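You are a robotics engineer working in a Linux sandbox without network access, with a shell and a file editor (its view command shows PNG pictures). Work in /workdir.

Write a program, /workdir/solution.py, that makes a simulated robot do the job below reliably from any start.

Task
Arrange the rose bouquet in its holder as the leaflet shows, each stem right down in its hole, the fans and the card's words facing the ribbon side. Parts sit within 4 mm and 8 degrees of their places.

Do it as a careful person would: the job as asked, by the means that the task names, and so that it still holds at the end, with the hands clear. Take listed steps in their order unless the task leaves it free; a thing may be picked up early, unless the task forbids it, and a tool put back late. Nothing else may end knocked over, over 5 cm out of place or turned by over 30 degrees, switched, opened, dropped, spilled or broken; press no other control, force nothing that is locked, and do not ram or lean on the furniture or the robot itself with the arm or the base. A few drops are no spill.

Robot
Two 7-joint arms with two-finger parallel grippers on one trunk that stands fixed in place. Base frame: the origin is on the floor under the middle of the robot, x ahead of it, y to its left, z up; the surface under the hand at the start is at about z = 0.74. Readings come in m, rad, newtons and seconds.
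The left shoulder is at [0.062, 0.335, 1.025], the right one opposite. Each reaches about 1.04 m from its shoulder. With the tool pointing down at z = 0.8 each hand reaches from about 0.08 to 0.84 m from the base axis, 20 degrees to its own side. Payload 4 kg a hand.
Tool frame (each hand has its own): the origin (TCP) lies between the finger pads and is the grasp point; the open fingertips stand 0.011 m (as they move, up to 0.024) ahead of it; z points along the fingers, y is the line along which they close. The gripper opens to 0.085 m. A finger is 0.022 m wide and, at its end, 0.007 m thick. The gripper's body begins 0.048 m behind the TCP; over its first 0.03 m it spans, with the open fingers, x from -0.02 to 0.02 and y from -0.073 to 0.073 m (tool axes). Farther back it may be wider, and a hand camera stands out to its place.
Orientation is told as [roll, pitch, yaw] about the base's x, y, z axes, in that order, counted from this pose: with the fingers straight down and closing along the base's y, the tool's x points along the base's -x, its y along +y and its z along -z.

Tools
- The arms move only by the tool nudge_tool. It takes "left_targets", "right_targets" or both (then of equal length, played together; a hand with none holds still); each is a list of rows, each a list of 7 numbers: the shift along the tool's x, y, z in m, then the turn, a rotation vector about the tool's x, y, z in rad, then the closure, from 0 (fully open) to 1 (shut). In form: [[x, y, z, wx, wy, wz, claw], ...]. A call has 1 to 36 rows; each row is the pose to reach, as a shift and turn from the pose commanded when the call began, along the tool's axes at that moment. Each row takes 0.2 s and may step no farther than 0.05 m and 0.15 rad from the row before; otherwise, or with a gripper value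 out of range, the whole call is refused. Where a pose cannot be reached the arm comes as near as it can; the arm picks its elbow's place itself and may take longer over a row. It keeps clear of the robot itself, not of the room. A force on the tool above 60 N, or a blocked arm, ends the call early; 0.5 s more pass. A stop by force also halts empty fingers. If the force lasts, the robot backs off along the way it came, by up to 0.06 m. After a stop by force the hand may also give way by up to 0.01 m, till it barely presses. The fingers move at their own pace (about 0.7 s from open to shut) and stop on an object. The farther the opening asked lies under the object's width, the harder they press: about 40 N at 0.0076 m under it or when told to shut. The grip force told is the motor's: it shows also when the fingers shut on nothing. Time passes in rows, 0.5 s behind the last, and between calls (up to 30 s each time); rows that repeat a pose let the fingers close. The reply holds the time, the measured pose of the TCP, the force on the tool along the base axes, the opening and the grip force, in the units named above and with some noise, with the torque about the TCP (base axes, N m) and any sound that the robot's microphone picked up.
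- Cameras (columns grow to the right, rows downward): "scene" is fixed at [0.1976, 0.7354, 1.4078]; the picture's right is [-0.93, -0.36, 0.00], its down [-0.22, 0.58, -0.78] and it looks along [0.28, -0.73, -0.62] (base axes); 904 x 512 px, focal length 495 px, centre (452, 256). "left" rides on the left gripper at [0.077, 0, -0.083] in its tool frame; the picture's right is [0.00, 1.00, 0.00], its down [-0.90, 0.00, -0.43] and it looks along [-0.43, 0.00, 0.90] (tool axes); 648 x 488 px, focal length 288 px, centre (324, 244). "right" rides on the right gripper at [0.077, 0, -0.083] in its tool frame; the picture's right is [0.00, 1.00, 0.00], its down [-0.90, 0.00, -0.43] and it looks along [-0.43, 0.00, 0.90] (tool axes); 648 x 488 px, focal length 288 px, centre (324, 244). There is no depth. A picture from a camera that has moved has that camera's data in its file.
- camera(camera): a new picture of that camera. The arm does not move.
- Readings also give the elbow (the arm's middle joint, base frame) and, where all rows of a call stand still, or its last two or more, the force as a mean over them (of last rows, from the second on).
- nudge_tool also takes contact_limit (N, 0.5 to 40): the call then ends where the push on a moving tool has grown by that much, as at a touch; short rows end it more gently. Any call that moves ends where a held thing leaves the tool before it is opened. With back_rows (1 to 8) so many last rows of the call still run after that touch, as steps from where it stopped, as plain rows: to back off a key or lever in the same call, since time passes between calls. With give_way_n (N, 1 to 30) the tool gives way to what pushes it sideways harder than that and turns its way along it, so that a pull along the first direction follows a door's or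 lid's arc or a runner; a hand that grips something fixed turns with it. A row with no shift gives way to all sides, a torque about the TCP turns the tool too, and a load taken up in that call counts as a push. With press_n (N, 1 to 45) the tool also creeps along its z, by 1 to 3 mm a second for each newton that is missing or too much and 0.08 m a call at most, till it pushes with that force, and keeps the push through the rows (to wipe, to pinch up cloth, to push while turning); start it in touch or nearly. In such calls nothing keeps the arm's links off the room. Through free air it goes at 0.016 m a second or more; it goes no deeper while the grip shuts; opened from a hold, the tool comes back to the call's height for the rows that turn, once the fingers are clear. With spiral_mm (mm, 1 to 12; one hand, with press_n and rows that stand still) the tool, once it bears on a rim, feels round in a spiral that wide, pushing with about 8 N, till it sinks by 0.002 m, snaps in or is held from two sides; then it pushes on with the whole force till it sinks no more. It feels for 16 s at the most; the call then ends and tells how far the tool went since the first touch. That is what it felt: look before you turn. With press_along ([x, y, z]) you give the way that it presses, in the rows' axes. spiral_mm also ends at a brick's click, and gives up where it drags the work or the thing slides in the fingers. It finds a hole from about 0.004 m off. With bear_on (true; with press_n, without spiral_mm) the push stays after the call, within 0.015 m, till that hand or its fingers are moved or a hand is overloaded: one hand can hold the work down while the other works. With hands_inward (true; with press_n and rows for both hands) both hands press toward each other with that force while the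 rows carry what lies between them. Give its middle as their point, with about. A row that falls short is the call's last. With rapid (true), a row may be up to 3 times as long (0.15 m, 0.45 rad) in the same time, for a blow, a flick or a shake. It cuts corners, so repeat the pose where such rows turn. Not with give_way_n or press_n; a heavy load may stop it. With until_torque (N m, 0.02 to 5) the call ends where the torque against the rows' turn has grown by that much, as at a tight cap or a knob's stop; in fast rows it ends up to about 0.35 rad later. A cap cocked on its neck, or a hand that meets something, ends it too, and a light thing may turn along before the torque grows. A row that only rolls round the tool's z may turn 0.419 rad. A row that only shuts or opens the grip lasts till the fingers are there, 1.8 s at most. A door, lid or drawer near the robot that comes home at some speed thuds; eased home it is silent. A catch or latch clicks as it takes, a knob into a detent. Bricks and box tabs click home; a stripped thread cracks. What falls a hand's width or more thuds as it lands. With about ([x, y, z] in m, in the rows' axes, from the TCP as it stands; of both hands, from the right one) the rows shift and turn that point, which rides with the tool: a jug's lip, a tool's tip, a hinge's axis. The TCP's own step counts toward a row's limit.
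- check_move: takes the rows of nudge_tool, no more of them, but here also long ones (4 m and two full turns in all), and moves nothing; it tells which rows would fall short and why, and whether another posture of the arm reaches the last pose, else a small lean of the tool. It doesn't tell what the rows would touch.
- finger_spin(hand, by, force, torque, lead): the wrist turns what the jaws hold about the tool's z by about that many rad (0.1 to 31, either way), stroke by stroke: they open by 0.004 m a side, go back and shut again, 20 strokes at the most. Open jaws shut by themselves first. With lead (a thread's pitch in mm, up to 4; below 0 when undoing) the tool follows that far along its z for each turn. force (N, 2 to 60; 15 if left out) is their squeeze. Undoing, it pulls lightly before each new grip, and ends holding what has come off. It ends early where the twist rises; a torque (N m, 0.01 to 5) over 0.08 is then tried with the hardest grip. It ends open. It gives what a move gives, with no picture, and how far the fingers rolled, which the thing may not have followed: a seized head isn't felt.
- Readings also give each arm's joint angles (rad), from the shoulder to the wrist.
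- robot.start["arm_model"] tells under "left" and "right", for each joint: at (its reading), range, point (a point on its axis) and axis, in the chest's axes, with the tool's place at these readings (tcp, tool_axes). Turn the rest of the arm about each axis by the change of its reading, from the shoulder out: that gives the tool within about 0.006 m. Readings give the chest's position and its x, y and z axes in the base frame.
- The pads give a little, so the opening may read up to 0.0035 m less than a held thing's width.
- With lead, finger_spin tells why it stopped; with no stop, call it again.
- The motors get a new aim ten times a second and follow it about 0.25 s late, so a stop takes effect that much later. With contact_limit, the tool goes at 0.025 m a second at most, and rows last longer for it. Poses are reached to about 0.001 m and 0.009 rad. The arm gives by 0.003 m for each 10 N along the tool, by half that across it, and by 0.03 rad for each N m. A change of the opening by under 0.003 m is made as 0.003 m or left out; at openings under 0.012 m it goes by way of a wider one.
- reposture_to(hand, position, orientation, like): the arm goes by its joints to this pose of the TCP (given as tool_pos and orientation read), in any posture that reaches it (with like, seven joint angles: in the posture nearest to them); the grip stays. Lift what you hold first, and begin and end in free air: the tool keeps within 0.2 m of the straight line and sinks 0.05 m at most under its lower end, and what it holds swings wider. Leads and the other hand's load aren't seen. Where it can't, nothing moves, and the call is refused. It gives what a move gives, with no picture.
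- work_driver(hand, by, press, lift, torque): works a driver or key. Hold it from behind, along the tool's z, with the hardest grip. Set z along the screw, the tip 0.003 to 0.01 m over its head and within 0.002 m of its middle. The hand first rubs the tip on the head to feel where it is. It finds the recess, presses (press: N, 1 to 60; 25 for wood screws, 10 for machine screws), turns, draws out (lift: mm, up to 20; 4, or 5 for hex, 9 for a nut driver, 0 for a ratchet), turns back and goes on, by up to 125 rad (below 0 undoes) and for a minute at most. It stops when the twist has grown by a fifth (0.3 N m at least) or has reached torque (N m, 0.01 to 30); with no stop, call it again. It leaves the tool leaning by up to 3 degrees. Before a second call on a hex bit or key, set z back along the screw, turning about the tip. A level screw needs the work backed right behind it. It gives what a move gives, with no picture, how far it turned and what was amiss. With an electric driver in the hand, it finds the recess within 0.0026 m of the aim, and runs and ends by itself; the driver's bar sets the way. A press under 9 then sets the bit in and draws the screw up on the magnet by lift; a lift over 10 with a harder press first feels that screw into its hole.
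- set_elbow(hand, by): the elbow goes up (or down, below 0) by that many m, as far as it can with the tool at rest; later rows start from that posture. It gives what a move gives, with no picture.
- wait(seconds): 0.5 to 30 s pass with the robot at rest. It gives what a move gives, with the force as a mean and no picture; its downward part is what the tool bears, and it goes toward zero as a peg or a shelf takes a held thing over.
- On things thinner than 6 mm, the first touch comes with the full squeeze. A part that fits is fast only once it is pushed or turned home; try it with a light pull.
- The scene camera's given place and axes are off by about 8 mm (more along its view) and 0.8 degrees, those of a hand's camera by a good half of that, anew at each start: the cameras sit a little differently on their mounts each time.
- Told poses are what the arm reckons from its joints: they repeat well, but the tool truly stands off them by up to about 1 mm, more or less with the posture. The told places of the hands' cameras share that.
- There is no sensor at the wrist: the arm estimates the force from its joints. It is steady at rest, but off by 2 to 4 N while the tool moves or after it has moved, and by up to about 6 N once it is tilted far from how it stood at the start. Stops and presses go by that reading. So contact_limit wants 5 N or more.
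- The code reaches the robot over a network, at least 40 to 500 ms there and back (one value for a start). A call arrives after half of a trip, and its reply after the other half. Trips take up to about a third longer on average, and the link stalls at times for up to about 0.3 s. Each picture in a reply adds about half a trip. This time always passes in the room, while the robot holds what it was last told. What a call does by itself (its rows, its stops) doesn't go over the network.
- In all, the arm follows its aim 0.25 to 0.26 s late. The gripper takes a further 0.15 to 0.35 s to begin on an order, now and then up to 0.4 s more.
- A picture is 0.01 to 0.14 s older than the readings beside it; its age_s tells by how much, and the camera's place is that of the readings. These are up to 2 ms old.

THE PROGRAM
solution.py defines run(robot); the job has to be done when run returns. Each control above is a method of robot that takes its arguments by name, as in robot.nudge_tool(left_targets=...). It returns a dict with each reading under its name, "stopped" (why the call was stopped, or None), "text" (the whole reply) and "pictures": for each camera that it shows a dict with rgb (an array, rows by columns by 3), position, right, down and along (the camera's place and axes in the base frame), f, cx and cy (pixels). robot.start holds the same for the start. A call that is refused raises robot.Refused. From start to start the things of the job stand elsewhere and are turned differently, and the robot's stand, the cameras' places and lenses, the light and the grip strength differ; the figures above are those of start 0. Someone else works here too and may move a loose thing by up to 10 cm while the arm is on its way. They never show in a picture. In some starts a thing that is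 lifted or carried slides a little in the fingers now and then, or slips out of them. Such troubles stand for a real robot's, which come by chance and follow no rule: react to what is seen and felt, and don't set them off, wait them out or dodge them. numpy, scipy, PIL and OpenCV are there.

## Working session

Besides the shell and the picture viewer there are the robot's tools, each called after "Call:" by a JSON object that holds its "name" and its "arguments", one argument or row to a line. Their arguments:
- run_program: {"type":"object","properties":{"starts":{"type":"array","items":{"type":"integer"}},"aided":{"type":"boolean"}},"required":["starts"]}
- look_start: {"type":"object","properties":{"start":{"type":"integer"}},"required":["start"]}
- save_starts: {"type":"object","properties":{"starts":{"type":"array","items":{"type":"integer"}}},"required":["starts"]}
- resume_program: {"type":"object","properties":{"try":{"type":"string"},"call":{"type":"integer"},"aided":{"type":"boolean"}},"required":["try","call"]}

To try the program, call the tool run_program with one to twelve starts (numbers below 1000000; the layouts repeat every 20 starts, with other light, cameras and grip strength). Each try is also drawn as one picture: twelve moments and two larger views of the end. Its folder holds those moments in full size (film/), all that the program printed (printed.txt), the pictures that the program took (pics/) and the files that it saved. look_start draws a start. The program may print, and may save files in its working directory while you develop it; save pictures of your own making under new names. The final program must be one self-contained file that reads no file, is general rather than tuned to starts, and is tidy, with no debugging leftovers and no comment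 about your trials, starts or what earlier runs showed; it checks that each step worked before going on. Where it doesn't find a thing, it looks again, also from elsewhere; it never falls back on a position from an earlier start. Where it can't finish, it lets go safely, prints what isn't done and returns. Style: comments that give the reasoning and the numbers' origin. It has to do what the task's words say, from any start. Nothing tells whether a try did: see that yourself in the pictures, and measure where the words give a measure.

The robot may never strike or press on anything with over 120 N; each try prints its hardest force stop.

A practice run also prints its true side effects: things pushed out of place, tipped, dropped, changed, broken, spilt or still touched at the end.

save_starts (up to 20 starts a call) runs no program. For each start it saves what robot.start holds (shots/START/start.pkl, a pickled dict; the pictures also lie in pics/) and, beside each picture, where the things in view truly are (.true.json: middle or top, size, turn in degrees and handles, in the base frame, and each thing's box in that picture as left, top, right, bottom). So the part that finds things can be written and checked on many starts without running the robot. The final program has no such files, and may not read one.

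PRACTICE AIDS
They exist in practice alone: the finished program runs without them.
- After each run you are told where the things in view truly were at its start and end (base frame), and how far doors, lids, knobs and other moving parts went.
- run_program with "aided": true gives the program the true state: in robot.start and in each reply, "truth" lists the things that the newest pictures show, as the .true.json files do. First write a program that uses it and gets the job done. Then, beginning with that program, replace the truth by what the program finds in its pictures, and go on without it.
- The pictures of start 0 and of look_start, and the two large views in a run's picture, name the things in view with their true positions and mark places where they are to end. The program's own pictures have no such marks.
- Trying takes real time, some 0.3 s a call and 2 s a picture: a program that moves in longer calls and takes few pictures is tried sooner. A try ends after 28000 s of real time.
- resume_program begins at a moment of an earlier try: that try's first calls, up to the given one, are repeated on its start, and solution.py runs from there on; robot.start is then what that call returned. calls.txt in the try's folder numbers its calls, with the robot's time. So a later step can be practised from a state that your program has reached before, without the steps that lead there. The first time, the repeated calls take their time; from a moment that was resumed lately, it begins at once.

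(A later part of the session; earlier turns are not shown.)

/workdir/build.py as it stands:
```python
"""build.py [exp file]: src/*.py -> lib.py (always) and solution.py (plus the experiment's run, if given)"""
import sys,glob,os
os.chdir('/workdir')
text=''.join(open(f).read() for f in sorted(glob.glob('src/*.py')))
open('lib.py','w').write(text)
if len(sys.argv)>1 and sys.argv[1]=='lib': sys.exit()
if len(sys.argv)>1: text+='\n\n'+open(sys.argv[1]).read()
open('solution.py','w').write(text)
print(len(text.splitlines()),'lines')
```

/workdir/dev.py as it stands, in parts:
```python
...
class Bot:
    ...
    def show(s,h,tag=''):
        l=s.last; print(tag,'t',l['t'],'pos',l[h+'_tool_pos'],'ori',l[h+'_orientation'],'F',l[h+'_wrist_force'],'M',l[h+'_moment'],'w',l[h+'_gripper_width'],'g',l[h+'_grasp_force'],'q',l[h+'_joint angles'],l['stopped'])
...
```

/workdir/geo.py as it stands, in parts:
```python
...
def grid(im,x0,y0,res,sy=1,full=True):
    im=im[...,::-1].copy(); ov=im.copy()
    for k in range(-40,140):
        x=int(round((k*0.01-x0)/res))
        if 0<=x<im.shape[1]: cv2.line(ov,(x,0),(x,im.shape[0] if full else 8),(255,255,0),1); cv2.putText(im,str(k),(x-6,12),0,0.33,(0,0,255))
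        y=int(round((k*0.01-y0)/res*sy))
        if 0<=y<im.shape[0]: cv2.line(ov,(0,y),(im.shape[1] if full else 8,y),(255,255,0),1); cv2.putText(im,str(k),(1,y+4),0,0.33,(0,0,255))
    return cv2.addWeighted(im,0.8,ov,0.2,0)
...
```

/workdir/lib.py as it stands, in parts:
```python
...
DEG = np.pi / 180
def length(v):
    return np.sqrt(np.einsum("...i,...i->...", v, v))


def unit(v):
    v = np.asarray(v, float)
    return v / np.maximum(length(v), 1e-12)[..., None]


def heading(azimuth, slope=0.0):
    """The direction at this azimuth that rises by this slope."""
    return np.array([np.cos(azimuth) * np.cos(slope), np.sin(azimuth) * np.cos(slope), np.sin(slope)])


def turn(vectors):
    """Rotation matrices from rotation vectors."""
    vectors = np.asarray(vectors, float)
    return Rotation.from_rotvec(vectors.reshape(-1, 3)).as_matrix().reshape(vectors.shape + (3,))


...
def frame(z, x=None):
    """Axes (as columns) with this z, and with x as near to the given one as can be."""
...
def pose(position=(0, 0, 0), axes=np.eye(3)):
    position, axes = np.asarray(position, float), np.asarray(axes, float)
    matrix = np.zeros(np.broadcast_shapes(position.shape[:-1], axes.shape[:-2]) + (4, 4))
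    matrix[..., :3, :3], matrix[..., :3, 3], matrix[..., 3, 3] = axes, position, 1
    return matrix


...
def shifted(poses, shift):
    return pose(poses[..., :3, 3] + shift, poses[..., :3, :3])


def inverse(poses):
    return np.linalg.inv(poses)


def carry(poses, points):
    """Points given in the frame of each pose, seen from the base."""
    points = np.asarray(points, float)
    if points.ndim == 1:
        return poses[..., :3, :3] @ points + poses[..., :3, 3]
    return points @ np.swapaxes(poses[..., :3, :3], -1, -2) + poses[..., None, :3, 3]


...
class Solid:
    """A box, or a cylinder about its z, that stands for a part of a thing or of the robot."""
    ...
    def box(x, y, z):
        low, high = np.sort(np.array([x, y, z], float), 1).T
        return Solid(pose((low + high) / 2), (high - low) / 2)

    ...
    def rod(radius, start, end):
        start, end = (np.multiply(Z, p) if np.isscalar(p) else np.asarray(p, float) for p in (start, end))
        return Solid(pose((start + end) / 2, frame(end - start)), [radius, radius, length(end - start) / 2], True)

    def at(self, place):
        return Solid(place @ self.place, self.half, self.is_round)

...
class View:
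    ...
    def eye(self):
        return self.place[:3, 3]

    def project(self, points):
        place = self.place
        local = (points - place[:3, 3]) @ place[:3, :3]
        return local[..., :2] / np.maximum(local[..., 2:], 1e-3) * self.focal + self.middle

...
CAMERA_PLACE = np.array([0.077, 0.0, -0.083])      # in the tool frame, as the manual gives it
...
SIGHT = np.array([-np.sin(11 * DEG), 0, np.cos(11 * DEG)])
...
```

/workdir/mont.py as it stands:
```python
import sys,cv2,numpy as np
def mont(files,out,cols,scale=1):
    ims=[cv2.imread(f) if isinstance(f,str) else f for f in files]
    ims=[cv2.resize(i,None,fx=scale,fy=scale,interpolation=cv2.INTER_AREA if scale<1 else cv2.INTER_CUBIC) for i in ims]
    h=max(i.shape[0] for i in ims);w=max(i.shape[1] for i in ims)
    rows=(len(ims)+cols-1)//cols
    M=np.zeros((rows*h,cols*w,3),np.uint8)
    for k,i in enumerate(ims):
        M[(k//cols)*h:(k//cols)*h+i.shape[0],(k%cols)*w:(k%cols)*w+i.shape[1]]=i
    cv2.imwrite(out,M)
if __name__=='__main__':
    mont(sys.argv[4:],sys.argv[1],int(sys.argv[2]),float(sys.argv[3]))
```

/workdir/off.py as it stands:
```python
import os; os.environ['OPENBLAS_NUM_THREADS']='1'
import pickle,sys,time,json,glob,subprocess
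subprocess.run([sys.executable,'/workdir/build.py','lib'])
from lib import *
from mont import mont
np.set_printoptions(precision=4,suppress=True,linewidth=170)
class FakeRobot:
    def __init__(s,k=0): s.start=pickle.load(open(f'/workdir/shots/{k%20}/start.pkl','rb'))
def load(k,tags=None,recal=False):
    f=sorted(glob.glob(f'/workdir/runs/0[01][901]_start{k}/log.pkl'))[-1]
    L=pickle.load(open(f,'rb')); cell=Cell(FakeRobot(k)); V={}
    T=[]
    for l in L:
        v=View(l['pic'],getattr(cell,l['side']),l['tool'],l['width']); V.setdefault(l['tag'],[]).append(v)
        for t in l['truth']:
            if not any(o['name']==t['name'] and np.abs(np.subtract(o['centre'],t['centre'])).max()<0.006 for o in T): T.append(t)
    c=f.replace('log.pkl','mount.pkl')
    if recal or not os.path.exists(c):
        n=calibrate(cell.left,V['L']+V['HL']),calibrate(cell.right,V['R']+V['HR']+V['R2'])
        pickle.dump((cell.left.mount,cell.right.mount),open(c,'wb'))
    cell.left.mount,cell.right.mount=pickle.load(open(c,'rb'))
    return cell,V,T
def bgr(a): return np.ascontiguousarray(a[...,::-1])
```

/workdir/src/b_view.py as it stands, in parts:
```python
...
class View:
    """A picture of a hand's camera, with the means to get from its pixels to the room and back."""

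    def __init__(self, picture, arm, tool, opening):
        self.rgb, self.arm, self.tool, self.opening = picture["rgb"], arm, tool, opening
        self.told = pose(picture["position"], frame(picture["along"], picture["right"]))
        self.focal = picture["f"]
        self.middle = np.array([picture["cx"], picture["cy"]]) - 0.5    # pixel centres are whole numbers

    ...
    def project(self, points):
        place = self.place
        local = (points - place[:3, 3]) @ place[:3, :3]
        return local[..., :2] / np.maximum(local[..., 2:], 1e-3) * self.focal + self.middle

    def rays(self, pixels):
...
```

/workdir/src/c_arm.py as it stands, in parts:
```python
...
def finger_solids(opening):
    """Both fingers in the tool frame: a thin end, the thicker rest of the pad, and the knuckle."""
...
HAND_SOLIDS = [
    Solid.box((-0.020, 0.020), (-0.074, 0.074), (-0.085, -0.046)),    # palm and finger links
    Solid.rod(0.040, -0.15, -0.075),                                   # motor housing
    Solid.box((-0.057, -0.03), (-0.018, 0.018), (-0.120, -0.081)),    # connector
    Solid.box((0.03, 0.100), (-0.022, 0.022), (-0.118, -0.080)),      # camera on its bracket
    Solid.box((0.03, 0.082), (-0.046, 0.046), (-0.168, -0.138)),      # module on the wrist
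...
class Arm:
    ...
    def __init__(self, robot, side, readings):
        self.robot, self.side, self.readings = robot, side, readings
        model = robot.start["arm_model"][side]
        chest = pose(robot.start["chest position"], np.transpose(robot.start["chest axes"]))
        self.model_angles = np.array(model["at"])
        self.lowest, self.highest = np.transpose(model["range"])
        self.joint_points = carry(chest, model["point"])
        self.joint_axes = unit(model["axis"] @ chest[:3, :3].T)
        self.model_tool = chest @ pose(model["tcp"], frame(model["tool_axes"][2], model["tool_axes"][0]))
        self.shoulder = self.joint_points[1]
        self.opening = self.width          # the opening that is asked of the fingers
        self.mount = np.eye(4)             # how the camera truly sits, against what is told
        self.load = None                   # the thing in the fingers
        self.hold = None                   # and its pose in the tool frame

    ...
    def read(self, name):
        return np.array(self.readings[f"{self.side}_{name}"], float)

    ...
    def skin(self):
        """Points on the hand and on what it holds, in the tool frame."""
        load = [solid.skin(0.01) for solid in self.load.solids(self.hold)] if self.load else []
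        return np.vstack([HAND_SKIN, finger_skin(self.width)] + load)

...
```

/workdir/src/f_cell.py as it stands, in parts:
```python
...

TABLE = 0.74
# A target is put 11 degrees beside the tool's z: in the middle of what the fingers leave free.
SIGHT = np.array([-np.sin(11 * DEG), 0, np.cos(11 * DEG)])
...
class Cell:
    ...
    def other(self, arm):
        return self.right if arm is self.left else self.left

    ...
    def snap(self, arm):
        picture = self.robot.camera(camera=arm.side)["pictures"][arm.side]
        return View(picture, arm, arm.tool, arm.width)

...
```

```bash
cd /workdir && cat > t1.py <<'E'
from off import *
rng=np.random.default_rng(0)
P=np.c_[rng.uniform(-.17,.17,(150,2)),rng.uniform(-0.04,0.03,150)]
CAM=pose(CAMERA_PLACE,frame([-0.431,0,0.9023],Y))
def cams(spec):
    out=[]
    for tg,az,sl,d,roll in spec:
        o=heading(az*DEG,sl*DEG); A=frame(-o,-Z)@turn(roll*DEG*Z)@frame(SIGHT,X).T
        out.append(pose(np.r_[tg,0]+o*d-A@CAMERA_PLACE,A)@CAM)
    return np.array(out)
def cov(C):
    rows=[]
    L=[carry(inverse(c),P) for c in C];N=[l/l[:,2:] for l in L];ok=[(abs(n[:,0])<1.1)&(n[:,1]>-.83)&(n[:,1]<.13) for n in N]
    def res(m):
        pl=C@pose(m[:3],turn(m[3:]));r=[]
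        for i,k in itertools.combinations(range(len(C)),2):
            ang=np.arccos(np.clip((unit(P-C[i,:3,3])*unit(P-C[k,:3,3])).sum(1),-1,1))
            s=ok[i]&ok[k]&(np.random.default_rng(i*50+k).random(len(P))<0.35*np.exp(-(ang/0.6)**2))
            a=N[i][s]@pl[i,:3,:3].T;b=N[k][s]@pl[k,:3,:3].T;t=pl[i,:3,3]-pl[k,:3,3]
            r.append(288*(a*np.cross(t,b)).sum(1)/np.hypot(length(np.cross(t,a)),length(np.cross(t,b))))
        return np.concatenate(r)
    J=np.array([res(np.eye(6)[i]*1e-5)/1e-5 for i in range(6)]).T
    return len(J),(0.35*np.sqrt(np.diag(np.linalg.inv(J.T@J+np.eye(6)*1e-3)))*1000).round(2),np.mean(ok).round(2)
az=np.arange(8)*45+11
print('ring',cov(cams([((0,0),a,60,.4,0) for a in az])))
print('ring fixed yaw',cov(cams([((0,0),a,60,.4,((a%180)-90)*s) for a in az for s in[1]])))
print('ring fixed yaw -',cov(cams([((0,0),a,60,.4,((a%180)-90)*s) for a in az for s in[-1]])))
print('alt dist',cov(cams([((0,0),a,60,.34+.14*(i%2),0) for i,a in enumerate(az)])))
print('alt roll',cov(cams([((0,0),a,60,.4,25*(-1)**i) for i,a in enumerate(az)])))
print('alt dist+roll',cov(cams([((0,0),a,60,.34+.14*(i%2),25*(-1)**i) for i,a in enumerate(az)])))
for off in(.06,.1):
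  print('alt aside',off,cov(cams([(off*heading((a+90*(-1)**i)*DEG)[:2],a,60,.4,0) for i,a in enumerate(az)])))
  print('alt slope+aside',off,cov(cams([(off*heading((a+90*(-1)**i)*DEG)[:2],a,(55,75)[i%2],.4,0) for i,a in enumerate(az)])))
print('alt slope',cov(cams([((0,0),a,(52,72)[i%2],.4,0) for i,a in enumerate(az)])))
print('alt slope,dist',cov(cams([((0,0),a,(52,72)[i%2],(.46,.33)[i%2],0) for i,a in enumerate(az)])))
print('alt slope,dist,roll',cov(cams([((0,0),a,(52,72)[i%2],(.46,.33)[i%2],30*(-1)**(i//2)) for i,a in enumerate(az)])))
ex=[((.1,0),90,80,.38,0),((-.1,0),90,80,.38,0),((0,.1),0,80,.38,0),((0,-.1),0,80,.38,0)]
print('ring+par',cov(cams([((0,0),a,60,.4,0) for a in az]+ex)))
print('ring6+par',cov(cams([((0,0),a,57,.42,0) for a in np.arange(6)*60]+ex)))
E
python3 t1.py
```

```text
ring (445, array([ 2169.69, 11067.97, 11067.97,     0.74,  7608.14,  7733.37]), np.float64(0.96))
ring fixed yaw (464, array([   0.29, 2242.02, 8649.12,    0.65,    0.87,    1.2 ]), np.float64(0.98))
ring fixed yaw - (430, array([   0.26, 1926.1 , 7430.39,    0.63,    0.83,    1.28]), np.float64(0.95))
alt dist (436, array([   0.28, 7762.08, 7889.84,    0.3 ,    0.9 ,    1.36]), np.float64(0.96))
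alt roll (464, array([    0.38,  2776.75, 10711.94,     0.69,     1.29,     1.61]), np.float64(0.97))
alt dist+roll (426, array([0.54, 0.49, 0.87, 0.35, 1.79, 2.08]), np.float64(0.95))
alt aside 0.06 (422, array([   0.24, 7762.09, 7889.86,    0.7 ,    0.56,    0.37]), np.float64(0.96))
alt slope+aside 0.06 (469, array([0.6 , 0.79, 0.97, 0.8 , 2.24, 2.87]), np.float64(0.95))
alt aside 0.1 (391, array([   0.2 , 7762.09, 7889.86,    0.68,    0.45,    0.26]), np.float64(0.96))
alt slope+aside 0.1 (421, array([0.59, 1.29, 1.64, 0.79, 2.25, 2.96]), np.float64(0.95))
alt slope (453, array([    0.54,  2758.39, 10641.05,     0.82,     1.93,     2.29]), np.float64(0.96))
alt slope,dist (389, array([0.17, 0.27, 0.81, 0.88, 0.81, 1.59]), np.float64(0.93))
alt slope,dist,roll (417, array([0.17, 0.23, 0.59, 0.46, 0.74, 1.4 ]), np.float64(0.93))
ring+par (1397, array([0.13, 0.18, 0.16, 0.43, 0.31, 0.23]), np.float64(0.96))
ring6+par (889, array([0.16, 0.21, 0.21, 0.54, 0.36, 0.25]), np.float64(0.98))
```

```bash
cd /workdir && cat > t1.py <<'E'
from off import *
H=np.zeros((400,400));S=np.zeros((400,400,3))
ims=[]
for k in range(20):
    cell,V,T=load(k); o=[]
    for tags in(('L','HL'),('R','R2')):
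        vs=sum((V[t] for t in tags),[]); W=[]
        for v in vs:
            im=cv2.GaussianBlur(v.rgb[:283].astype(np.float32),(0,0),0.8)+4; l=np.log(im); u=l[...,0]-l[...,1]; w=l[...,2]-l[...,1]
            m=(u>0.05)&(u<0.45)&(w<-0.15)&(w>-0.7)&(im[...,1]>90)&(im[...,0]<245)
            W.append((np.median(u[m]),np.median(w[m]),np.median(im[...,1][m])))
        W=np.array(W); o+=[np.median(W,0).round(3),W.std(0).round(3)]
        for v,c in zip(vs,W):
            im=cv2.GaussianBlur(v.rgb[:283].astype(np.float32),(0,0),0.8)+4; l=np.log(im); u=l[...,0]-l[...,1]-np.median(W[:,0])+0.2; w=l[...,2]-l[...,1]-np.median(W[:,1])-0.4
            i=np.clip(((u+0.9)*120).astype(int),0,399).ravel();j=np.clip(((w+1.8)*120).astype(int),0,399).ravel()
            H+=np.bincount(j*400+i,minlength=160000).reshape(400,400)
            for c in range(3): S[...,c]+=np.bincount(j*400+i,im[...,c].ravel(),minlength=160000).reshape(400,400)
    print(k,*o)
A=np.clip(S/np.maximum(H,1)[...,None]*1.3,0,255).astype(np.uint8)[...,::-1].copy();A[H<15]=255
B=cv2.applyColorMap((np.log1p(H)/np.log1p(H.max())*255).astype(np.uint8),cv2.COLORMAP_TURBO)
out=[]
for im in(A,B):
    im=cv2.resize(im,None,fx=2,fy=2,interpolation=0)
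    for t in np.arange(-1.8,2.5,0.2):
        x=int((t+0.9)*240);y=int((t+1.8)*240)
        cv2.line(im,(x,0),(x,800),(128,128,128),1);cv2.line(im,(0,y),(800,y),(128,128,128),1)
        cv2.putText(im,'%.1f'%t,(x,12),0,0.4,(0,0,255));cv2.putText(im,'%.1f'%t,(0,y),0,0.4,(0,0,255))
    out.append(im[:700])
mont(out,'tmp/a.png',2)
E
python3 t1.py
```

```text
0 [  0.165  -0.264 176.916] [0.007 0.009 8.448] [  0.17   -0.316 150.574] [ 0.004  0.02  10.7  ]
1 [  0.241  -0.309 122.983] [ 0.006  0.005 10.436] [  0.239  -0.365 125.549] [0.005 0.01  7.372]
2 [  0.161  -0.226 167.746] [ 0.008  0.012 13.511] [  0.232  -0.242 135.64 ] [0.007 0.014 9.408]
3 [  0.16   -0.221 186.276] [0.006 0.004 5.875] [  0.173  -0.255 149.893] [0.004 0.013 6.383]
4 [  0.209  -0.304 134.328] [0.005 0.011 5.758] [  0.205  -0.305 119.675] [0.002 0.008 4.79 ]
5 [  0.138  -0.205 147.136] [0.003 0.009 4.615] [  0.175  -0.295 143.019] [0.005 0.013 5.265]
6 [  0.182  -0.221 157.306] [0.006 0.016 9.265] [  0.161  -0.247 141.099] [0.005 0.018 7.064]
7 [  0.175  -0.259 142.065] [0.012 0.03  8.729] [  0.255  -0.339 116.601] [ 0.021  0.022 10.43 ]
8 [  0.286  -0.321 152.314] [0.01  0.026 9.271] [  0.246  -0.35  131.048] [0.013 0.024 6.232]
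9 [  0.187  -0.281 158.965] [0.003 0.005 5.543] [  0.165  -0.298 152.081] [ 0.004  0.011 12.239]
10 [  0.148  -0.258 160.209] [ 0.012  0.022 11.433] [  0.169  -0.331 142.594] [ 0.01   0.032 10.016]
11 [  0.176  -0.282 161.609] [0.007 0.011 9.556] [  0.186  -0.314 134.029] [0.007 0.011 9.527]
12 [  0.189  -0.273 168.871] [0.009 0.016 4.238] [  0.171  -0.278 158.55 ] [0.01  0.021 6.682]
13 [  0.213  -0.339 134.518] [ 0.015  0.02  11.046] [  0.201  -0.355 120.25 ] [0.008 0.017 6.762]
14 [  0.159  -0.203 175.465] [0.005 0.009 7.879] [  0.178  -0.264 148.277] [0.007 0.023 9.003]
15 [  0.216  -0.29  150.497] [0.009 0.023 5.106] [  0.208  -0.317 135.77 ] [ 0.015  0.026 10.411]
16 [  0.182  -0.238 174.821] [ 0.005  0.007 10.193] [  0.19   -0.293 133.005] [0.003 0.019 5.863]
17 [  0.175  -0.253 166.532] [0.009 0.023 9.209] [  0.178  -0.274 146.646] [0.011 0.019 9.647]
18 [  0.173  -0.231 161.343] [0.004 0.01  5.618] [  0.155  -0.244 150.538] [0.003 0.007 5.598]
19 [  0.195  -0.28  142.808] [0.004 0.006 7.309] [  0.21   -0.318 139.493] [0.006 0.007 6.981]
```

View /workdir/tmp/a.png

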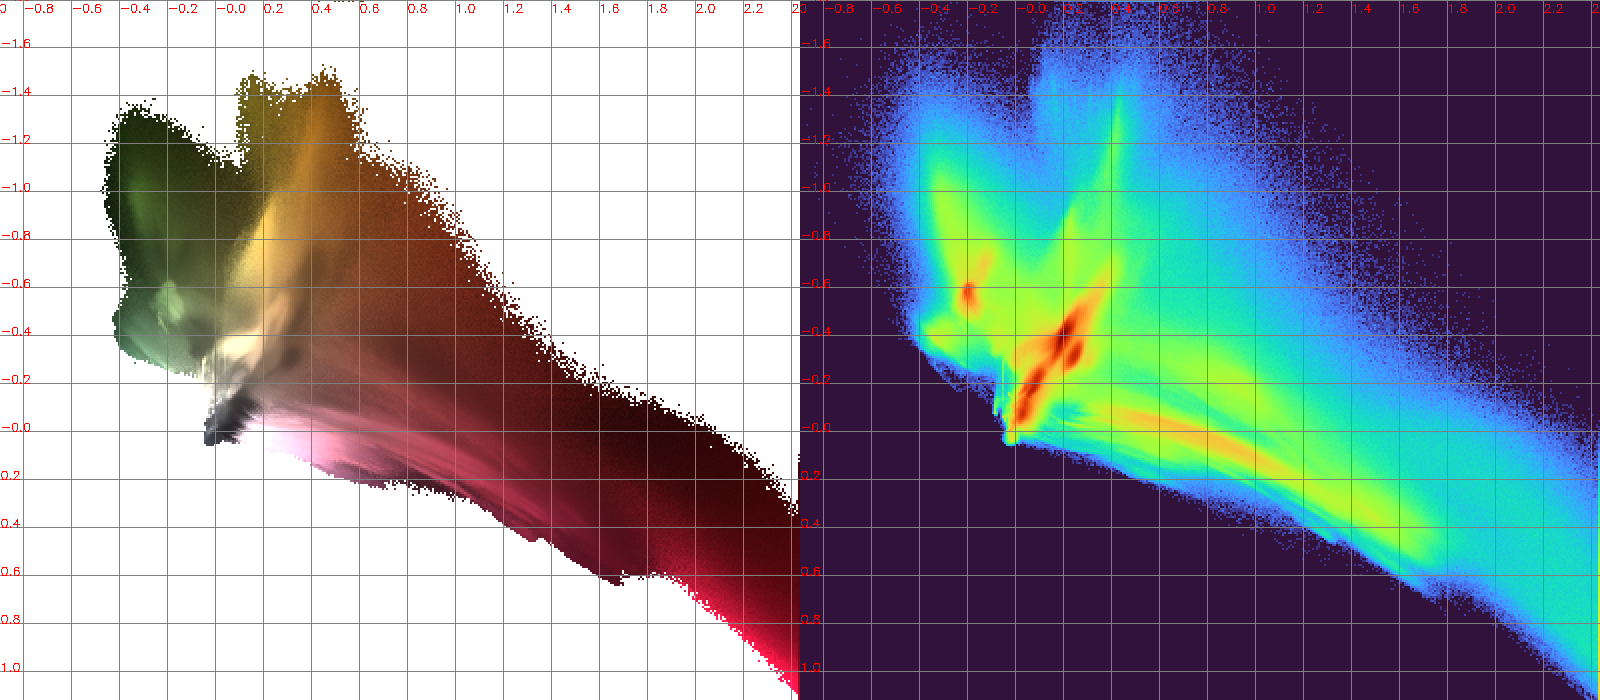

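```bash
cd /workdir && cat > t1.py <<'E'
from off import *
cell,V,T=load(14); ims=[]
def crop(v,p,r,n=260):
    c=v.project(np.array(p)); s=r/length(np.array(p)-v.eye)*288
    M=np.array([[2*s/n,0,c[0]-s],[0,2*s/n,c[1]-s]]); return bgr(cv2.warpAffine(v.rgb,M,(n,n),flags=cv2.INTER_CUBIC|cv2.WARP_INVERSE_MAP))
for i in(0,2,4): ims.append(crop(V['R2'][i],[0.461,-0.142,0.756],0.07))
for i in(0,2,4): ims.append(crop(V['R2'][i],[0.659,-0.213,0.755],0.09))
for i in(0,2,3,4,5,7): ims.append(crop(V['L'][i],[0.57,0.31,0.86],0.13))
for i in(0,2,4): ims.append(crop(V['R'][i],[0.576,-0.36,0.85],0.08))
for i in(0,1,2): ims.append(crop(V['HL'][i],[0.481,0.008,0.775],0.15))
mont(ims,'tmp/a.png',6)
E
python3 t1.py
```

```text
(no output)
```

View /workdir/tmp/a.png

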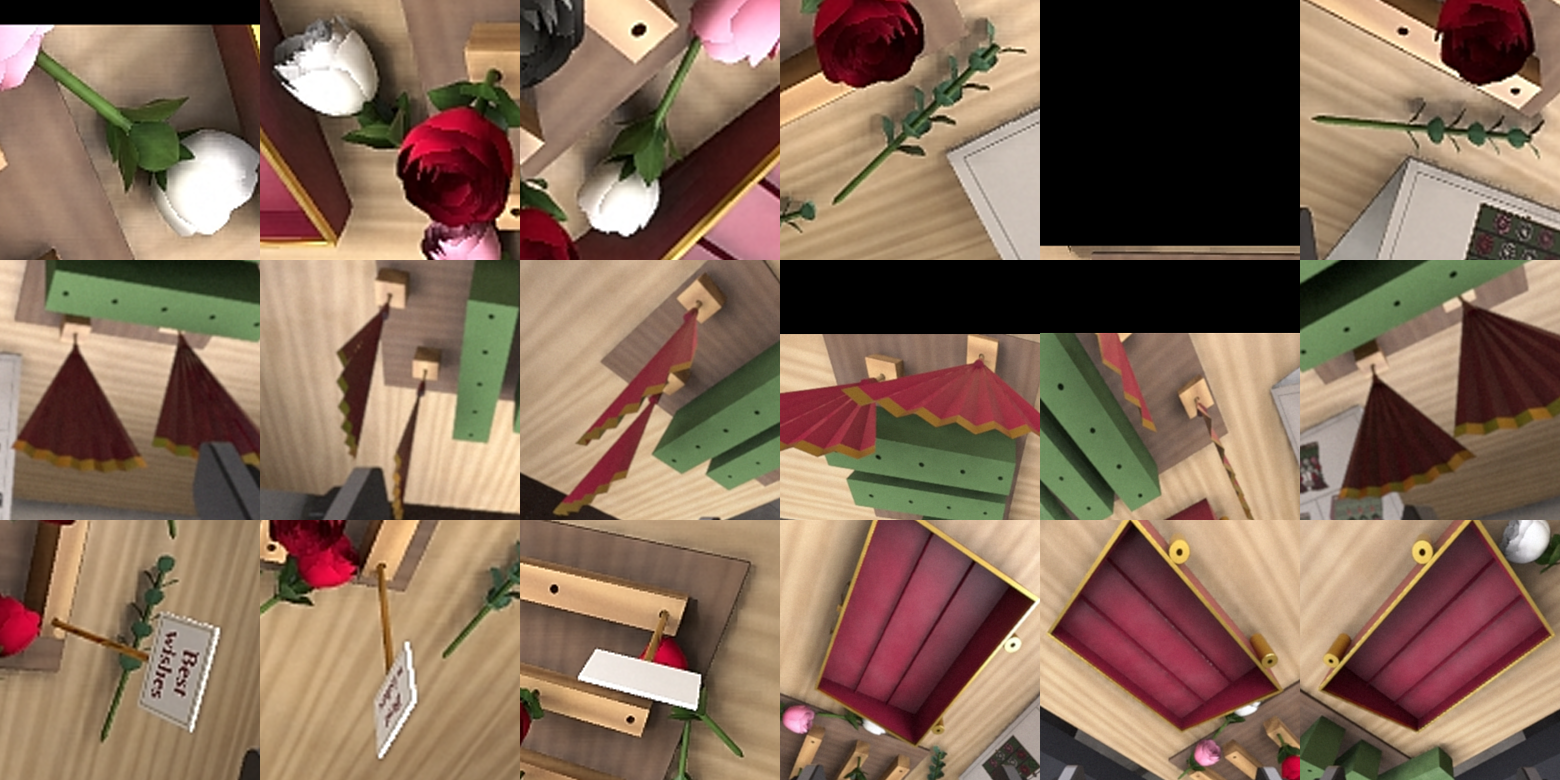

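```bash
cd /workdir && cat > src/d_things.py <<'E'


# ----------------------------------------------------------------------------------------------
# The things of the job. Their sizes were measured in close pictures from the hands' cameras.
# ----------------------------------------------------------------------------------------------

TABLE, BOARD = 0.740, 0.748          # the table's top, and that of the boards that the parts come on


def sphere(count):
    """Directions spread evenly over all sides."""
    steps = np.arange(count) + 0.5
    return heading(steps * np.pi * (3 - np.sqrt(5)), np.arcsin(1 - 2 * steps / count)).T


def lattice(x, y, z):
    return np.stack(np.meshgrid(x, y, z, indexing="ij"), -1).reshape(-1, 3)


def sleeve(radius, low, high, rings, around=6):
    """Points on rings round the z axis."""
    angles = np.arange(rings * around) * (2 * np.pi / around + 0.1)
    return np.column_stack([radius * np.cos(angles), radius * np.sin(angles), np.linspace(low, high, len(angles))])


def outline(corners, spacing):
    """Points along the closed line through these corners."""
    corners = np.asarray(corners, float)
    return np.vstack([np.linspace(a, b, int(length(b - a) / spacing) + 1, endpoint=False)
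                      for a, b in zip(corners, np.roll(corners, -1, 0))])


class Kind:
    """A sort of thing, in its own frame.

    `solids` is the room that it takes. `marks` tell how it looks, as (colour, weight, points): at
    those points that colour is expected, or with a weight below zero is not. `colours` are all that
    it may show. `middle` is the point that a fit turns it about.
    """

    def __init__(self, name, solids, marks, colours, middle, **more):
        self.name, self.solids, self.marks, self.colours = name, solids, marks, colours
        self.middle = np.asarray(middle, float)
        self.__dict__.update(more)


class Thing:
    def __init__(self, kind, place, score=1.0):
        self.kind, self.place, self.score = kind, place, score

    @property
    def middle(self):
        return carry(self.place, self.kind.middle)

    @property
    def axis(self):
        return self.place[:3, 2]

    def solids(self, place=None):
        return [solid.at(self.place if place is None else place) for solid in self.kind.solids]


# Whatever has a stem has its origin at the stem's tip and its z along the stem; `bare` is the
# length of bare stem, `size` the whole length. The card and the fans face along their -y.

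def rose(colour):
    head = 0.090 * Z + np.vstack([sphere(36) * [0.0165, 0.0165, 0.016], sphere(8) * 0.008])
    return Kind(f"{colour} rose",
                [Solid.rod(0.0025, 0, 0.047), Solid.rod(0.017, 0.047, 0.072), Solid.rod(0.0205, 0.072, 0.108)],
                [(colour, 1, head), ("green", 1, sleeve(0, 0.003, 0.05, 3)), ("green", 0.5, sleeve(0.007, 0.054, 0.068, 2))],
                {colour, "green", "sage"}, 0.090 * Z, size=0.108, bare=0.045, stem="green")


PINK, WHITE, RED = rose("pink"), rose("white"), rose("red")

EUCALYPTUS = Kind("eucalyptus sprig", [Solid.rod(0.0025, 0, 0.064), Solid.rod(0.016, 0.064, 0.158)],
                  [("green", 1.5, sleeve(0, 0.003, 0.153, 8)), ("sage", 1, sleeve(0.006, 0.07, 0.152, 8)),
                   ("green", -0.3, sleeve(0.011, 0.005, 0.055, 3))],
                  {"green", "sage"}, 0.110 * Z, size=0.158, bare=0.064, stem="green")

CARD = Kind("card", [Solid.rod(0.0025, 0, 0.12), Solid.box((-0.028, 0.028), (-0.002, 0.002), (0.12, 0.16))],
            [("white", 1, outline([[x, 0, z] for x, z in ((-0.026, 0.122), (0.026, 0.122), (0.026, 0.158), (-0.026, 0.158))],
                                  0.005)),
             ("gold", 0.5, sleeve(0, 0.025, 0.115, 3))],
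            {"white", "gold", "pink", "crimson"}, 0.14 * Z, size=0.160, bare=0.12, stem="gold")


def fan_points(radii, angles):
    """Points on the fan's leaf, which spreads from 43 mm up its stick."""
    radii, angles = (grid.ravel() for grid in np.meshgrid(radii, np.multiply(angles, DEG)))
    return np.column_stack([radii * np.sin(angles), 0 * radii, 0.043 + radii * np.cos(angles)])


FAN = Kind("fan", [Solid.rod(0.0025, 0, 0.05)] + [Solid.box((-half, half), (-0.004, 0.004), z) for half, z in
                                                  ((0.018, (0.043, 0.085)), (0.038, (0.085, 0.13)), (0.060, (0.13, 0.19)))],
           [("crimson", 1, fan_points(np.linspace(0.015, 0.13, 8), [-20, -10, 0, 10, 20])),
            ("gold", 0.7, fan_points([0.143], np.linspace(-22, 22, 15)))],
           {"crimson", "gold", "red", "pink"}, 0.13 * Z, size=0.190, bare=0.043, stem="gold")


def strip(name, height, holes, bay):
    """A foam strip: its origin is in the middle of its top, its x along it. `bay` is its y in the holder."""
    top = outline([[-0.102, -0.02, 0], [0.102, -0.02, 0], [0.102, 0.02, 0], [-0.102, 0.02, 0]], 0.012)
    return Kind(name, [Solid.box((-0.104, 0.104), (-0.022, 0.022), (-height, 0))],
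                [("green", 1, np.vstack([top, top - (height - 0.002) * Z]))], {"green", "sage"}, [0, 0, 0],
                height=height, holes=np.outer(holes, X), bay=bay)


STRIPS = [strip("low strip", 0.044, [-0.052, 0, 0.052], -0.0565),
          strip("medium strip", 0.064, [-0.078, -0.026, 0.026, 0.078], -0.007),
          strip("tall strip", 0.084, [-0.090, -0.046, 0, 0.046, 0.090], 0.0425)]

# The holder's origin is on the table under its middle; the ribbon is on its -y side. Its sides
# slope up from the low front to the high back, behind which the fans' sockets stand.
HOLDER_FLOOR = 0.006
SOCKETS = np.array([[-0.066, 0.076, 0.070], [0.066, 0.076, 0.070]])
HOLDER_RIM = [[-0.1072, -0.0812, 0.030], [0.1072, -0.0812, 0.030], [0.1072, 0.0672, 0.070], [-0.1072, 0.0672, 0.070]]
HOLDER = Kind("holder",
              [Solid.box((-0.1085, 0.1085), y, (0, top)) for y, top in
               (((-0.090, -0.045), 0.040), ((-0.045, -0.007), 0.050), ((-0.007, 0.031), 0.060), ((0.031, 0.0685), 0.070))]
              + [Solid.rod(0.008, socket * [1, 1, 0.3], socket) for socket in SOCKETS],
              [("gold", 1, outline(HOLDER_RIM, 0.008)),
               ("gold", 0.2, np.vstack([sleeve(0.0055, 0, 0, 1) + socket for socket in SOCKETS]))],
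              {"crimson", "gold", "red", "pink", "white"}, [0, 0, 0.04])

# The rack's origin is on the table under its middle; its four rails run along its y.
RAIL_X = np.array([-0.11625, -0.03875, 0.03875, 0.11625])
RACK_HOLES = lattice(RAIL_X, [-0.078, 0, 0.078], 0.030)
RACK = Kind("rack", [Solid.box((x - 0.012, x + 0.012), (-0.09, 0.09), (0, 0.030)) for x in RAIL_X]
            + [Solid.box((-0.145, 0.145), (-0.112, 0.112), (0, 0.008))],
            [("pine", 1, lattice(np.add.outer(RAIL_X, [-0.009, 0.009]).ravel(), np.linspace(-0.087, 0.087, 9), 0.030)),
             ("pine", -1, lattice(np.linspace(-0.0775, 0.0775, 3), np.linspace(-0.1, 0.1, 7), 0.008)),
             ("pine", -0.5, lattice(np.linspace(-0.135, 0.135, 10), [-0.106, 0.106], 0.008))], set(), [0, 0, 0])

# The leaflet's origin is in the middle of its lower edge; it leans back along its x by 30 degrees.
LEAFLET_FACE = pose(axes=turn(30 * DEG * Y))
LEAFLET = Kind("leaflet", [Solid.box((0, 0.004), (-0.212, 0.212), (0, 0.307)).at(LEAFLET_FACE),
                           Solid.box((0, 0.16), (-0.212, 0.212), (0, 0.004))],
               [("paper", 1, carry(LEAFLET_FACE, outline([[0, -0.206, 0.004], [0, 0.206, 0.004],
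                                                          [0, 0.206, 0.29], [0, -0.206, 0.29]], 0.015))),
                ("paper", -0.6, lattice(-0.005, np.linspace(-0.2, 0.2, 20), 0))],
               {"white", "paper", "green", "sage", "red", "pink", "crimson", "gold"}, [0, 0, 0])

BLOCK = Kind("fan's stand", [Solid.box((-0.016, 0.016), (-0.016, 0.016), (-0.008, 0.029))], [], set(), [0, 0, 0])
E
cat > src/e_survey.py <<'E'


# ----------------------------------------------------------------------------------------------
# Finding the things in a set of pictures
# ----------------------------------------------------------------------------------------------

WOOD_TINT = np.array([0.18, -0.28])      # the table's log(red / green) and log(blue / green) in white light
NEUTRAL = 128                            # evidence is kept in bytes, from 0 (against) to 255 (for)


def ramp(values, zero, one):
    return np.clip((values - zero) / (one - zero), 0, 1)


def tints(view):
    """log(red / green), log(blue / green) and the brightness: the first two don't change in a shadow."""
    light = cv2.GaussianBlur(view.rgb.astype(np.float32), (0, 0), 0.7) + 4
    red, green, blue = cv2.split(np.log(light))
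    return red - green - view.arm.cast[0], blue - green - view.arm.cast[1], light.max(2)


def balance(arm, views):
    """Finds the camera's colour cast from the table, which fills most of each picture."""
    arm.cast, found = np.zeros(2, np.float32), []
    for view in views:
        red, blue, bright = (part[:280] for part in tints(view))
        wood = (red > 0.05) & (red < 0.45) & (blue < -0.13) & (blue > -0.7) & (bright > 100) & (bright < 245)
        if wood.sum() > 5000:
            found.append([np.median(red[wood]), np.median(blue[wood])])
    if found:
        arm.cast = (np.median(found, 0) - WOOD_TINT).astype(np.float32)


def cover(view, solids, margin):
    """The pixels that the solids cover, and a margin round them."""
    mask, to_camera = np.zeros(view.rgb.shape[:2], np.uint8), inverse(view.place)
    for solid in solids:
        points = solid.skin(max(solid.half.min() * 0.7, solid.half.max() / 6) if solid.is_round else 0.06)
        points = points[carry(to_camera, points)[:, 2] > 0.02]
        if len(points) > 2:
            cv2.fillConvexPoly(mask, cv2.convexHull(np.round(view.project(points)).astype(np.int32)), 1)
    return cv2.dilate(mask, np.ones((2 * margin + 1,) * 2, np.uint8)) > 0


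def colour_evidence(view):
    """For each colour a map of what each pixel says about a thing of that colour being in line with it.

    Bare wood speaks against it. Another colour does so only weakly, since that may be a thing in front.
    """
    red, blue, bright = tints(view)
    lit = ramp(bright, 14, 30)
    pale = ramp(np.abs(red - 0.03), 0.13, 0.08) * ramp(blue, -0.19, -0.11) * ramp(bright, 30, 50)
    # Walls, floor, robot and leaflet are pale too, but wider than any rose.
    wide = cv2.morphologyEx((pale > 0.3) | (bright < 45) & (np.abs(red) < 0.2) & (blue > -0.2) * np.uint8(1) > 0
                            if False else ((pale > 0.3) * np.uint8(1)), cv2.MORPH_OPEN, np.ones((71, 71), np.uint8))
    wide = cv2.dilate(wide, np.ones((9, 9), np.uint8))
    green = ramp(red, 0.06, -0.16) * ramp(blue, -0.1, -0.2) * lit
    shares = {
        "green": green,
        "sage": green * ramp(blue, -0.52, -0.36),
        "red": ramp(red, 0.8, 1.4) * lit,
        "crimson": ramp(red, 0.3, 0.5) * ramp(blue, -0.4, -0.25) * lit,
        "pink": ramp(blue - 0.15 * red, -0.12, 0) * ramp(red, 0.06, 0.16) * ramp(red, 1.1, 0.8) * ramp(bright, 35, 55),
        "white": pale * (1 - wide),
        "paper": pale,
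        "gold": ramp(blue + red, -0.22, -0.5) * ramp(red, -0.08, 0.02) * lit,
    }
    wood = ramp(red, 0, 0.1) * ramp(red, 0.55, 0.4) * ramp(blue, -0.1, -0.17) * ramp(bright, 25, 45)
    against = np.maximum(wood, 0.3 * (1 - wide))
    maps = {colour: share - (1 - share) * against for colour, share in shares.items()}
    maps["pine"] = wood * (2 * ramp(blue, -0.22, -0.42) - 1)        # the rails are yellower than their board
    return {colour: (NEUTRAL + 127 * layer).astype(np.uint8) for colour, layer in maps.items()}


class Survey:
    """Pictures of one state of the table. A thing is where its marks meet their colours in all of them."""

    def __init__(self, views):
        self.views = views
        self.maps = [colour_evidence(view) for view in views]
        self.random = np.random.default_rng(0)
        for view, maps in zip(views, self.maps):
            hidden = cover(view, view.robot_parts, 7)
            for layer in maps.values():
                layer[hidden] = NEUTRAL

    def explain(self, solids, colours, margin=2, hides_wood=False):
        """Takes what a known thing shows out of the evidence, so that nothing else is built on it."""
        for view, maps in zip(self.views, self.maps):
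            mask = cover(view, solids, margin)
            for colour, layer in maps.items():
                part = layer[mask]
                known = NEUTRAL if colour in colours else np.maximum(part, NEUTRAL)
                layer[mask] = known if hides_wood else np.where(part < 50, part, known)

    def layers(self, colour, blur):
        return [cv2.GaussianBlur(maps[colour], (0, 0), blur) if blur else maps[colour] for maps in self.maps]

    def sample(self, layers, points):
        """The evidence at the points (two leading axes), from -1 to 1, for each view."""
        points = points.astype(np.float32)
        return (np.array([cv2.remap(layer, view.project(points), None, cv2.INTER_LINEAR, borderValue=NEUTRAL)
                          for view, layer in zip(self.views, layers)], np.float32) - NEUTRAL) / 127

    def scorer(self, marks, blur):
        """A function that rates poses of a thing with these marks, from -1 to 1."""
        layers = {colour: self.layers(colour, blur) for colour, _, _ in marks}
        total = sum(abs(weight) for _, weight, _ in marks)

        def score(places):
            return np.concatenate([sum(weight * self.sample(layers[colour], carry(part, points)).mean((0, 2))
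                                       for colour, weight, points in marks)
                                   for part in np.array_split(places, len(places) // 1500 + 1)]) / total
        return score

    def agreement(self, marks, place):
        """How far the pixels that say anything about the thing are for it, from -1 to 1."""
        votes = [(weight, self.sample(self.layers(colour, 0), carry(place[None], points))) for colour, weight, points in marks]
        said = sum(abs(weight) * (np.abs(vote).mean((1, 2)).sum() + 0.5) for weight, vote in votes)
        return sum(weight * vote.mean((1, 2)).sum() for weight, vote in votes) / said

    def refine(self, kind, place, shift, twist, marks=None):
        """Climbs from a pose to the best one near by. `shift` and `twist` are the first steps along
        and about the base's axes; a zero keeps that freedom fixed."""
        marks = marks or kind.marks
        spread = np.diag(np.r_[np.ones(3) * shift, np.ones(3) * twist])
        for blur, rounds in ((2.5, 4), (1.0, 8)):
            score = self.scorer(marks, blur)
            for _ in range(rounds):
                steps = self.random.normal(size=(120, 6)) @ spread
                steps[0] = 0
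                pivot = carry(place, kind.middle)
                places = pose(pivot + steps[:, :3], turn(steps[:, 3:])) @ shifted(place, -pivot)
                best = steps[np.argsort(score(places))[-12:]]
                step = best.mean(0)
                place = pose(pivot + step[:3], turn(step[3:])) @ shifted(place, -pivot)
                sizes, ways = np.linalg.eigh(0.35 * spread.T @ spread + 0.65 * best.T @ best / len(best))
                spread = (ways * np.sqrt(np.maximum(sizes, 0))).T
        return Thing(kind, place, self.agreement(marks, place))

    def peaks(self, colour, points, blur, apart, count):
        """The points where the pictures agree best on a colour."""
        layers = self.layers(colour, blur)
        strength = np.concatenate([self.sample(layers, part[None]).mean(0)[0]
                                   for part in np.array_split(points, len(points) // 30000 + 1)])
        points, strength, found = points[strength > 0], strength[strength > 0], []
        while len(points) and len(found) < count:
            found.append(points[np.argmax(strength)])
            keep = length(points - found[-1]) > apart
            points, strength = points[keep], strength[keep]
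        return found

    def find_level(self, kind, spots, yaws, blur, marks=None):
        """The best fit of a thing that stands level, from a search over these spots and turns."""
        places = pose(spots[:, None], turn(np.outer(yaws, Z))).reshape(-1, 4, 4)
        coarse = [(colour, weight, points[::len(points) // 20 + 1]) for colour, weight, points in marks or kind.marks]
        best = places[np.argsort(self.scorer(coarse, blur)(places))[-4:]]
        fits = [self.refine(kind, place, [0.006, 0.006, 0], [0, 0, 0.05]) for place in best]
        return fits[np.argmax(self.scorer(kind.marks, 1)(np.array([fit.place for fit in fits])))]

    def find_stemmed(self, kind, middle):
        """The best fit of a flower with its middle about here, from a search over all directions."""
        axes = np.array([frame(way) for way in STEM_WAYS])
        places = pose(middle - axes @ kind.middle, axes)
        ends = carry(places, [[0, 0, 0], [0, 0, kind.size]])
        places = places[ends[..., 2].min(1) > TABLE - 0.008]
        scores, fits = self.scorer(kind.marks, 2)(places), []
        for _ in range(3):
            best = places[np.argmax(scores)]
            fits.append(self.refine(kind, best, 0.003, 0.05))
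            scores[places[:, :3, 2] @ best[:3, 2] > 0.9] = -1
        return fits[np.argmax(self.scorer(kind.marks, 0.8)(np.array([fit.place for fit in fits])))]


STEM_WAYS = sphere(1500)
E
python3 - <<'E'
s=open('/workdir/src/e_survey.py').read()
a=s.index('    wide = cv2.morphologyEx(');b=s.index('    wide = cv2.dilate')
s=s[:a]+"    wide = cv2.morphologyEx((pale > 0.3).astype(np.uint8), cv2.MORPH_OPEN, np.ones((71, 71), np.uint8))\n"+s[b:]
open('/workdir/src/e_survey.py','w').write(s)
s=open('/workdir/src/b_view.py').read()
s=s.replace('''    def __init__(self, picture, arm, tool, opening):
        self.rgb, self.arm, self.tool, self.opening = picture["rgb"], arm, tool, opening
''','''    def __init__(self, picture, arm, robot_parts):
        self.rgb, self.arm, self.robot_parts = picture["rgb"], arm, robot_parts
''')
s=s.replace('''        place = self.place
        local = (points - place[:3, 3]) @ place[:3, :3]
        return local[..., :2] / np.maximum(local[..., 2:], 1e-3) * self.focal + self.middle
''','''        place, middle = self.place.astype(points.dtype), self.middle.astype(points.dtype)
        local = (points - place[:3, 3]) @ place[:3, :3]
        return local[..., :2] * (self.focal / np.maximum(local[..., 2:], 1e-3)) + middle
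''').replace('self.focal = picture["f"]','self.focal = float(picture["f"])')
open('/workdir/src/b_view.py','w').write(s)
s=open('/workdir/src/c_arm.py').read()
s=s.replace('''        self.load = None  ''','''        self.cast = np.zeros(2, np.float32)   # and its colour cast
        self.load = None  ''')
open('/workdir/src/c_arm.py','w').write(s)
s=open('/workdir/src/f_cell.py').read()
s=s.replace('TABLE = 0.74\n','').replace('''        return View(picture, arm, arm.tool, arm.width)''','''        own = [solid.at(arm.tool) for solid in finger_solids(arm.width) + HAND_SOLIDS[:1]]
        return View(picture, arm, own + self.other(arm).solids())''')
open('/workdir/src/f_cell.py','w').write(s)
s=open('/workdir/off.py').read()
s=s.replace("v=View(l['pic'],getattr(cell,l['side']),l['tool'],l['width']);","v=View(l['pic'],getattr(cell,l['side']),[x.at(l['tool']) for x in finger_solids(l['width'])+HAND_SOLIDS[:1]]);")
s=s.replace("    return cell,V,T","    balance(cell.left,V['L']);balance(cell.right,V['R'])\n    return cell,V,T")
s+='''
def draw(v,things,scale=1,marks=True):
    im=cv2.resize(bgr(v.rgb),None,fx=scale,fy=scale,interpolation=cv2.INTER_CUBIC)
    for t in things:
        for c,w,p in t.kind.marks:
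            for u in (v.project(carry(t.place,p))+0.5)*scale-0.5:
                if abs(u).max()<5000: cv2.circle(im,tuple(np.round(u*16).astype(int)),12,(255,255,0) if w>0 else (255,0,255),-1,cv2.LINE_AA,4)
    return im
'''
open('/workdir/off.py','w').write(s)
E
cat > t1.py <<'E'
from off import *
cell,V,T=load(7); out=[]
for v in(V['R'][5],V['L'][1]):
    t=time.time();S=Survey([v]);print(time.time()-t)
    out+=[bgr(v.rgb)]+[cv2.putText(cv2.cvtColor(m,cv2.COLOR_GRAY2BGR),c,(10,470),0,1.5,(0,0,255),3) for c,m in S.maps[0].items()]
mont(out,'tmp/a.png',5,0.55)
E
python3 t1.py
```

```text
0.0419008731842041
0.03255724906921387
```

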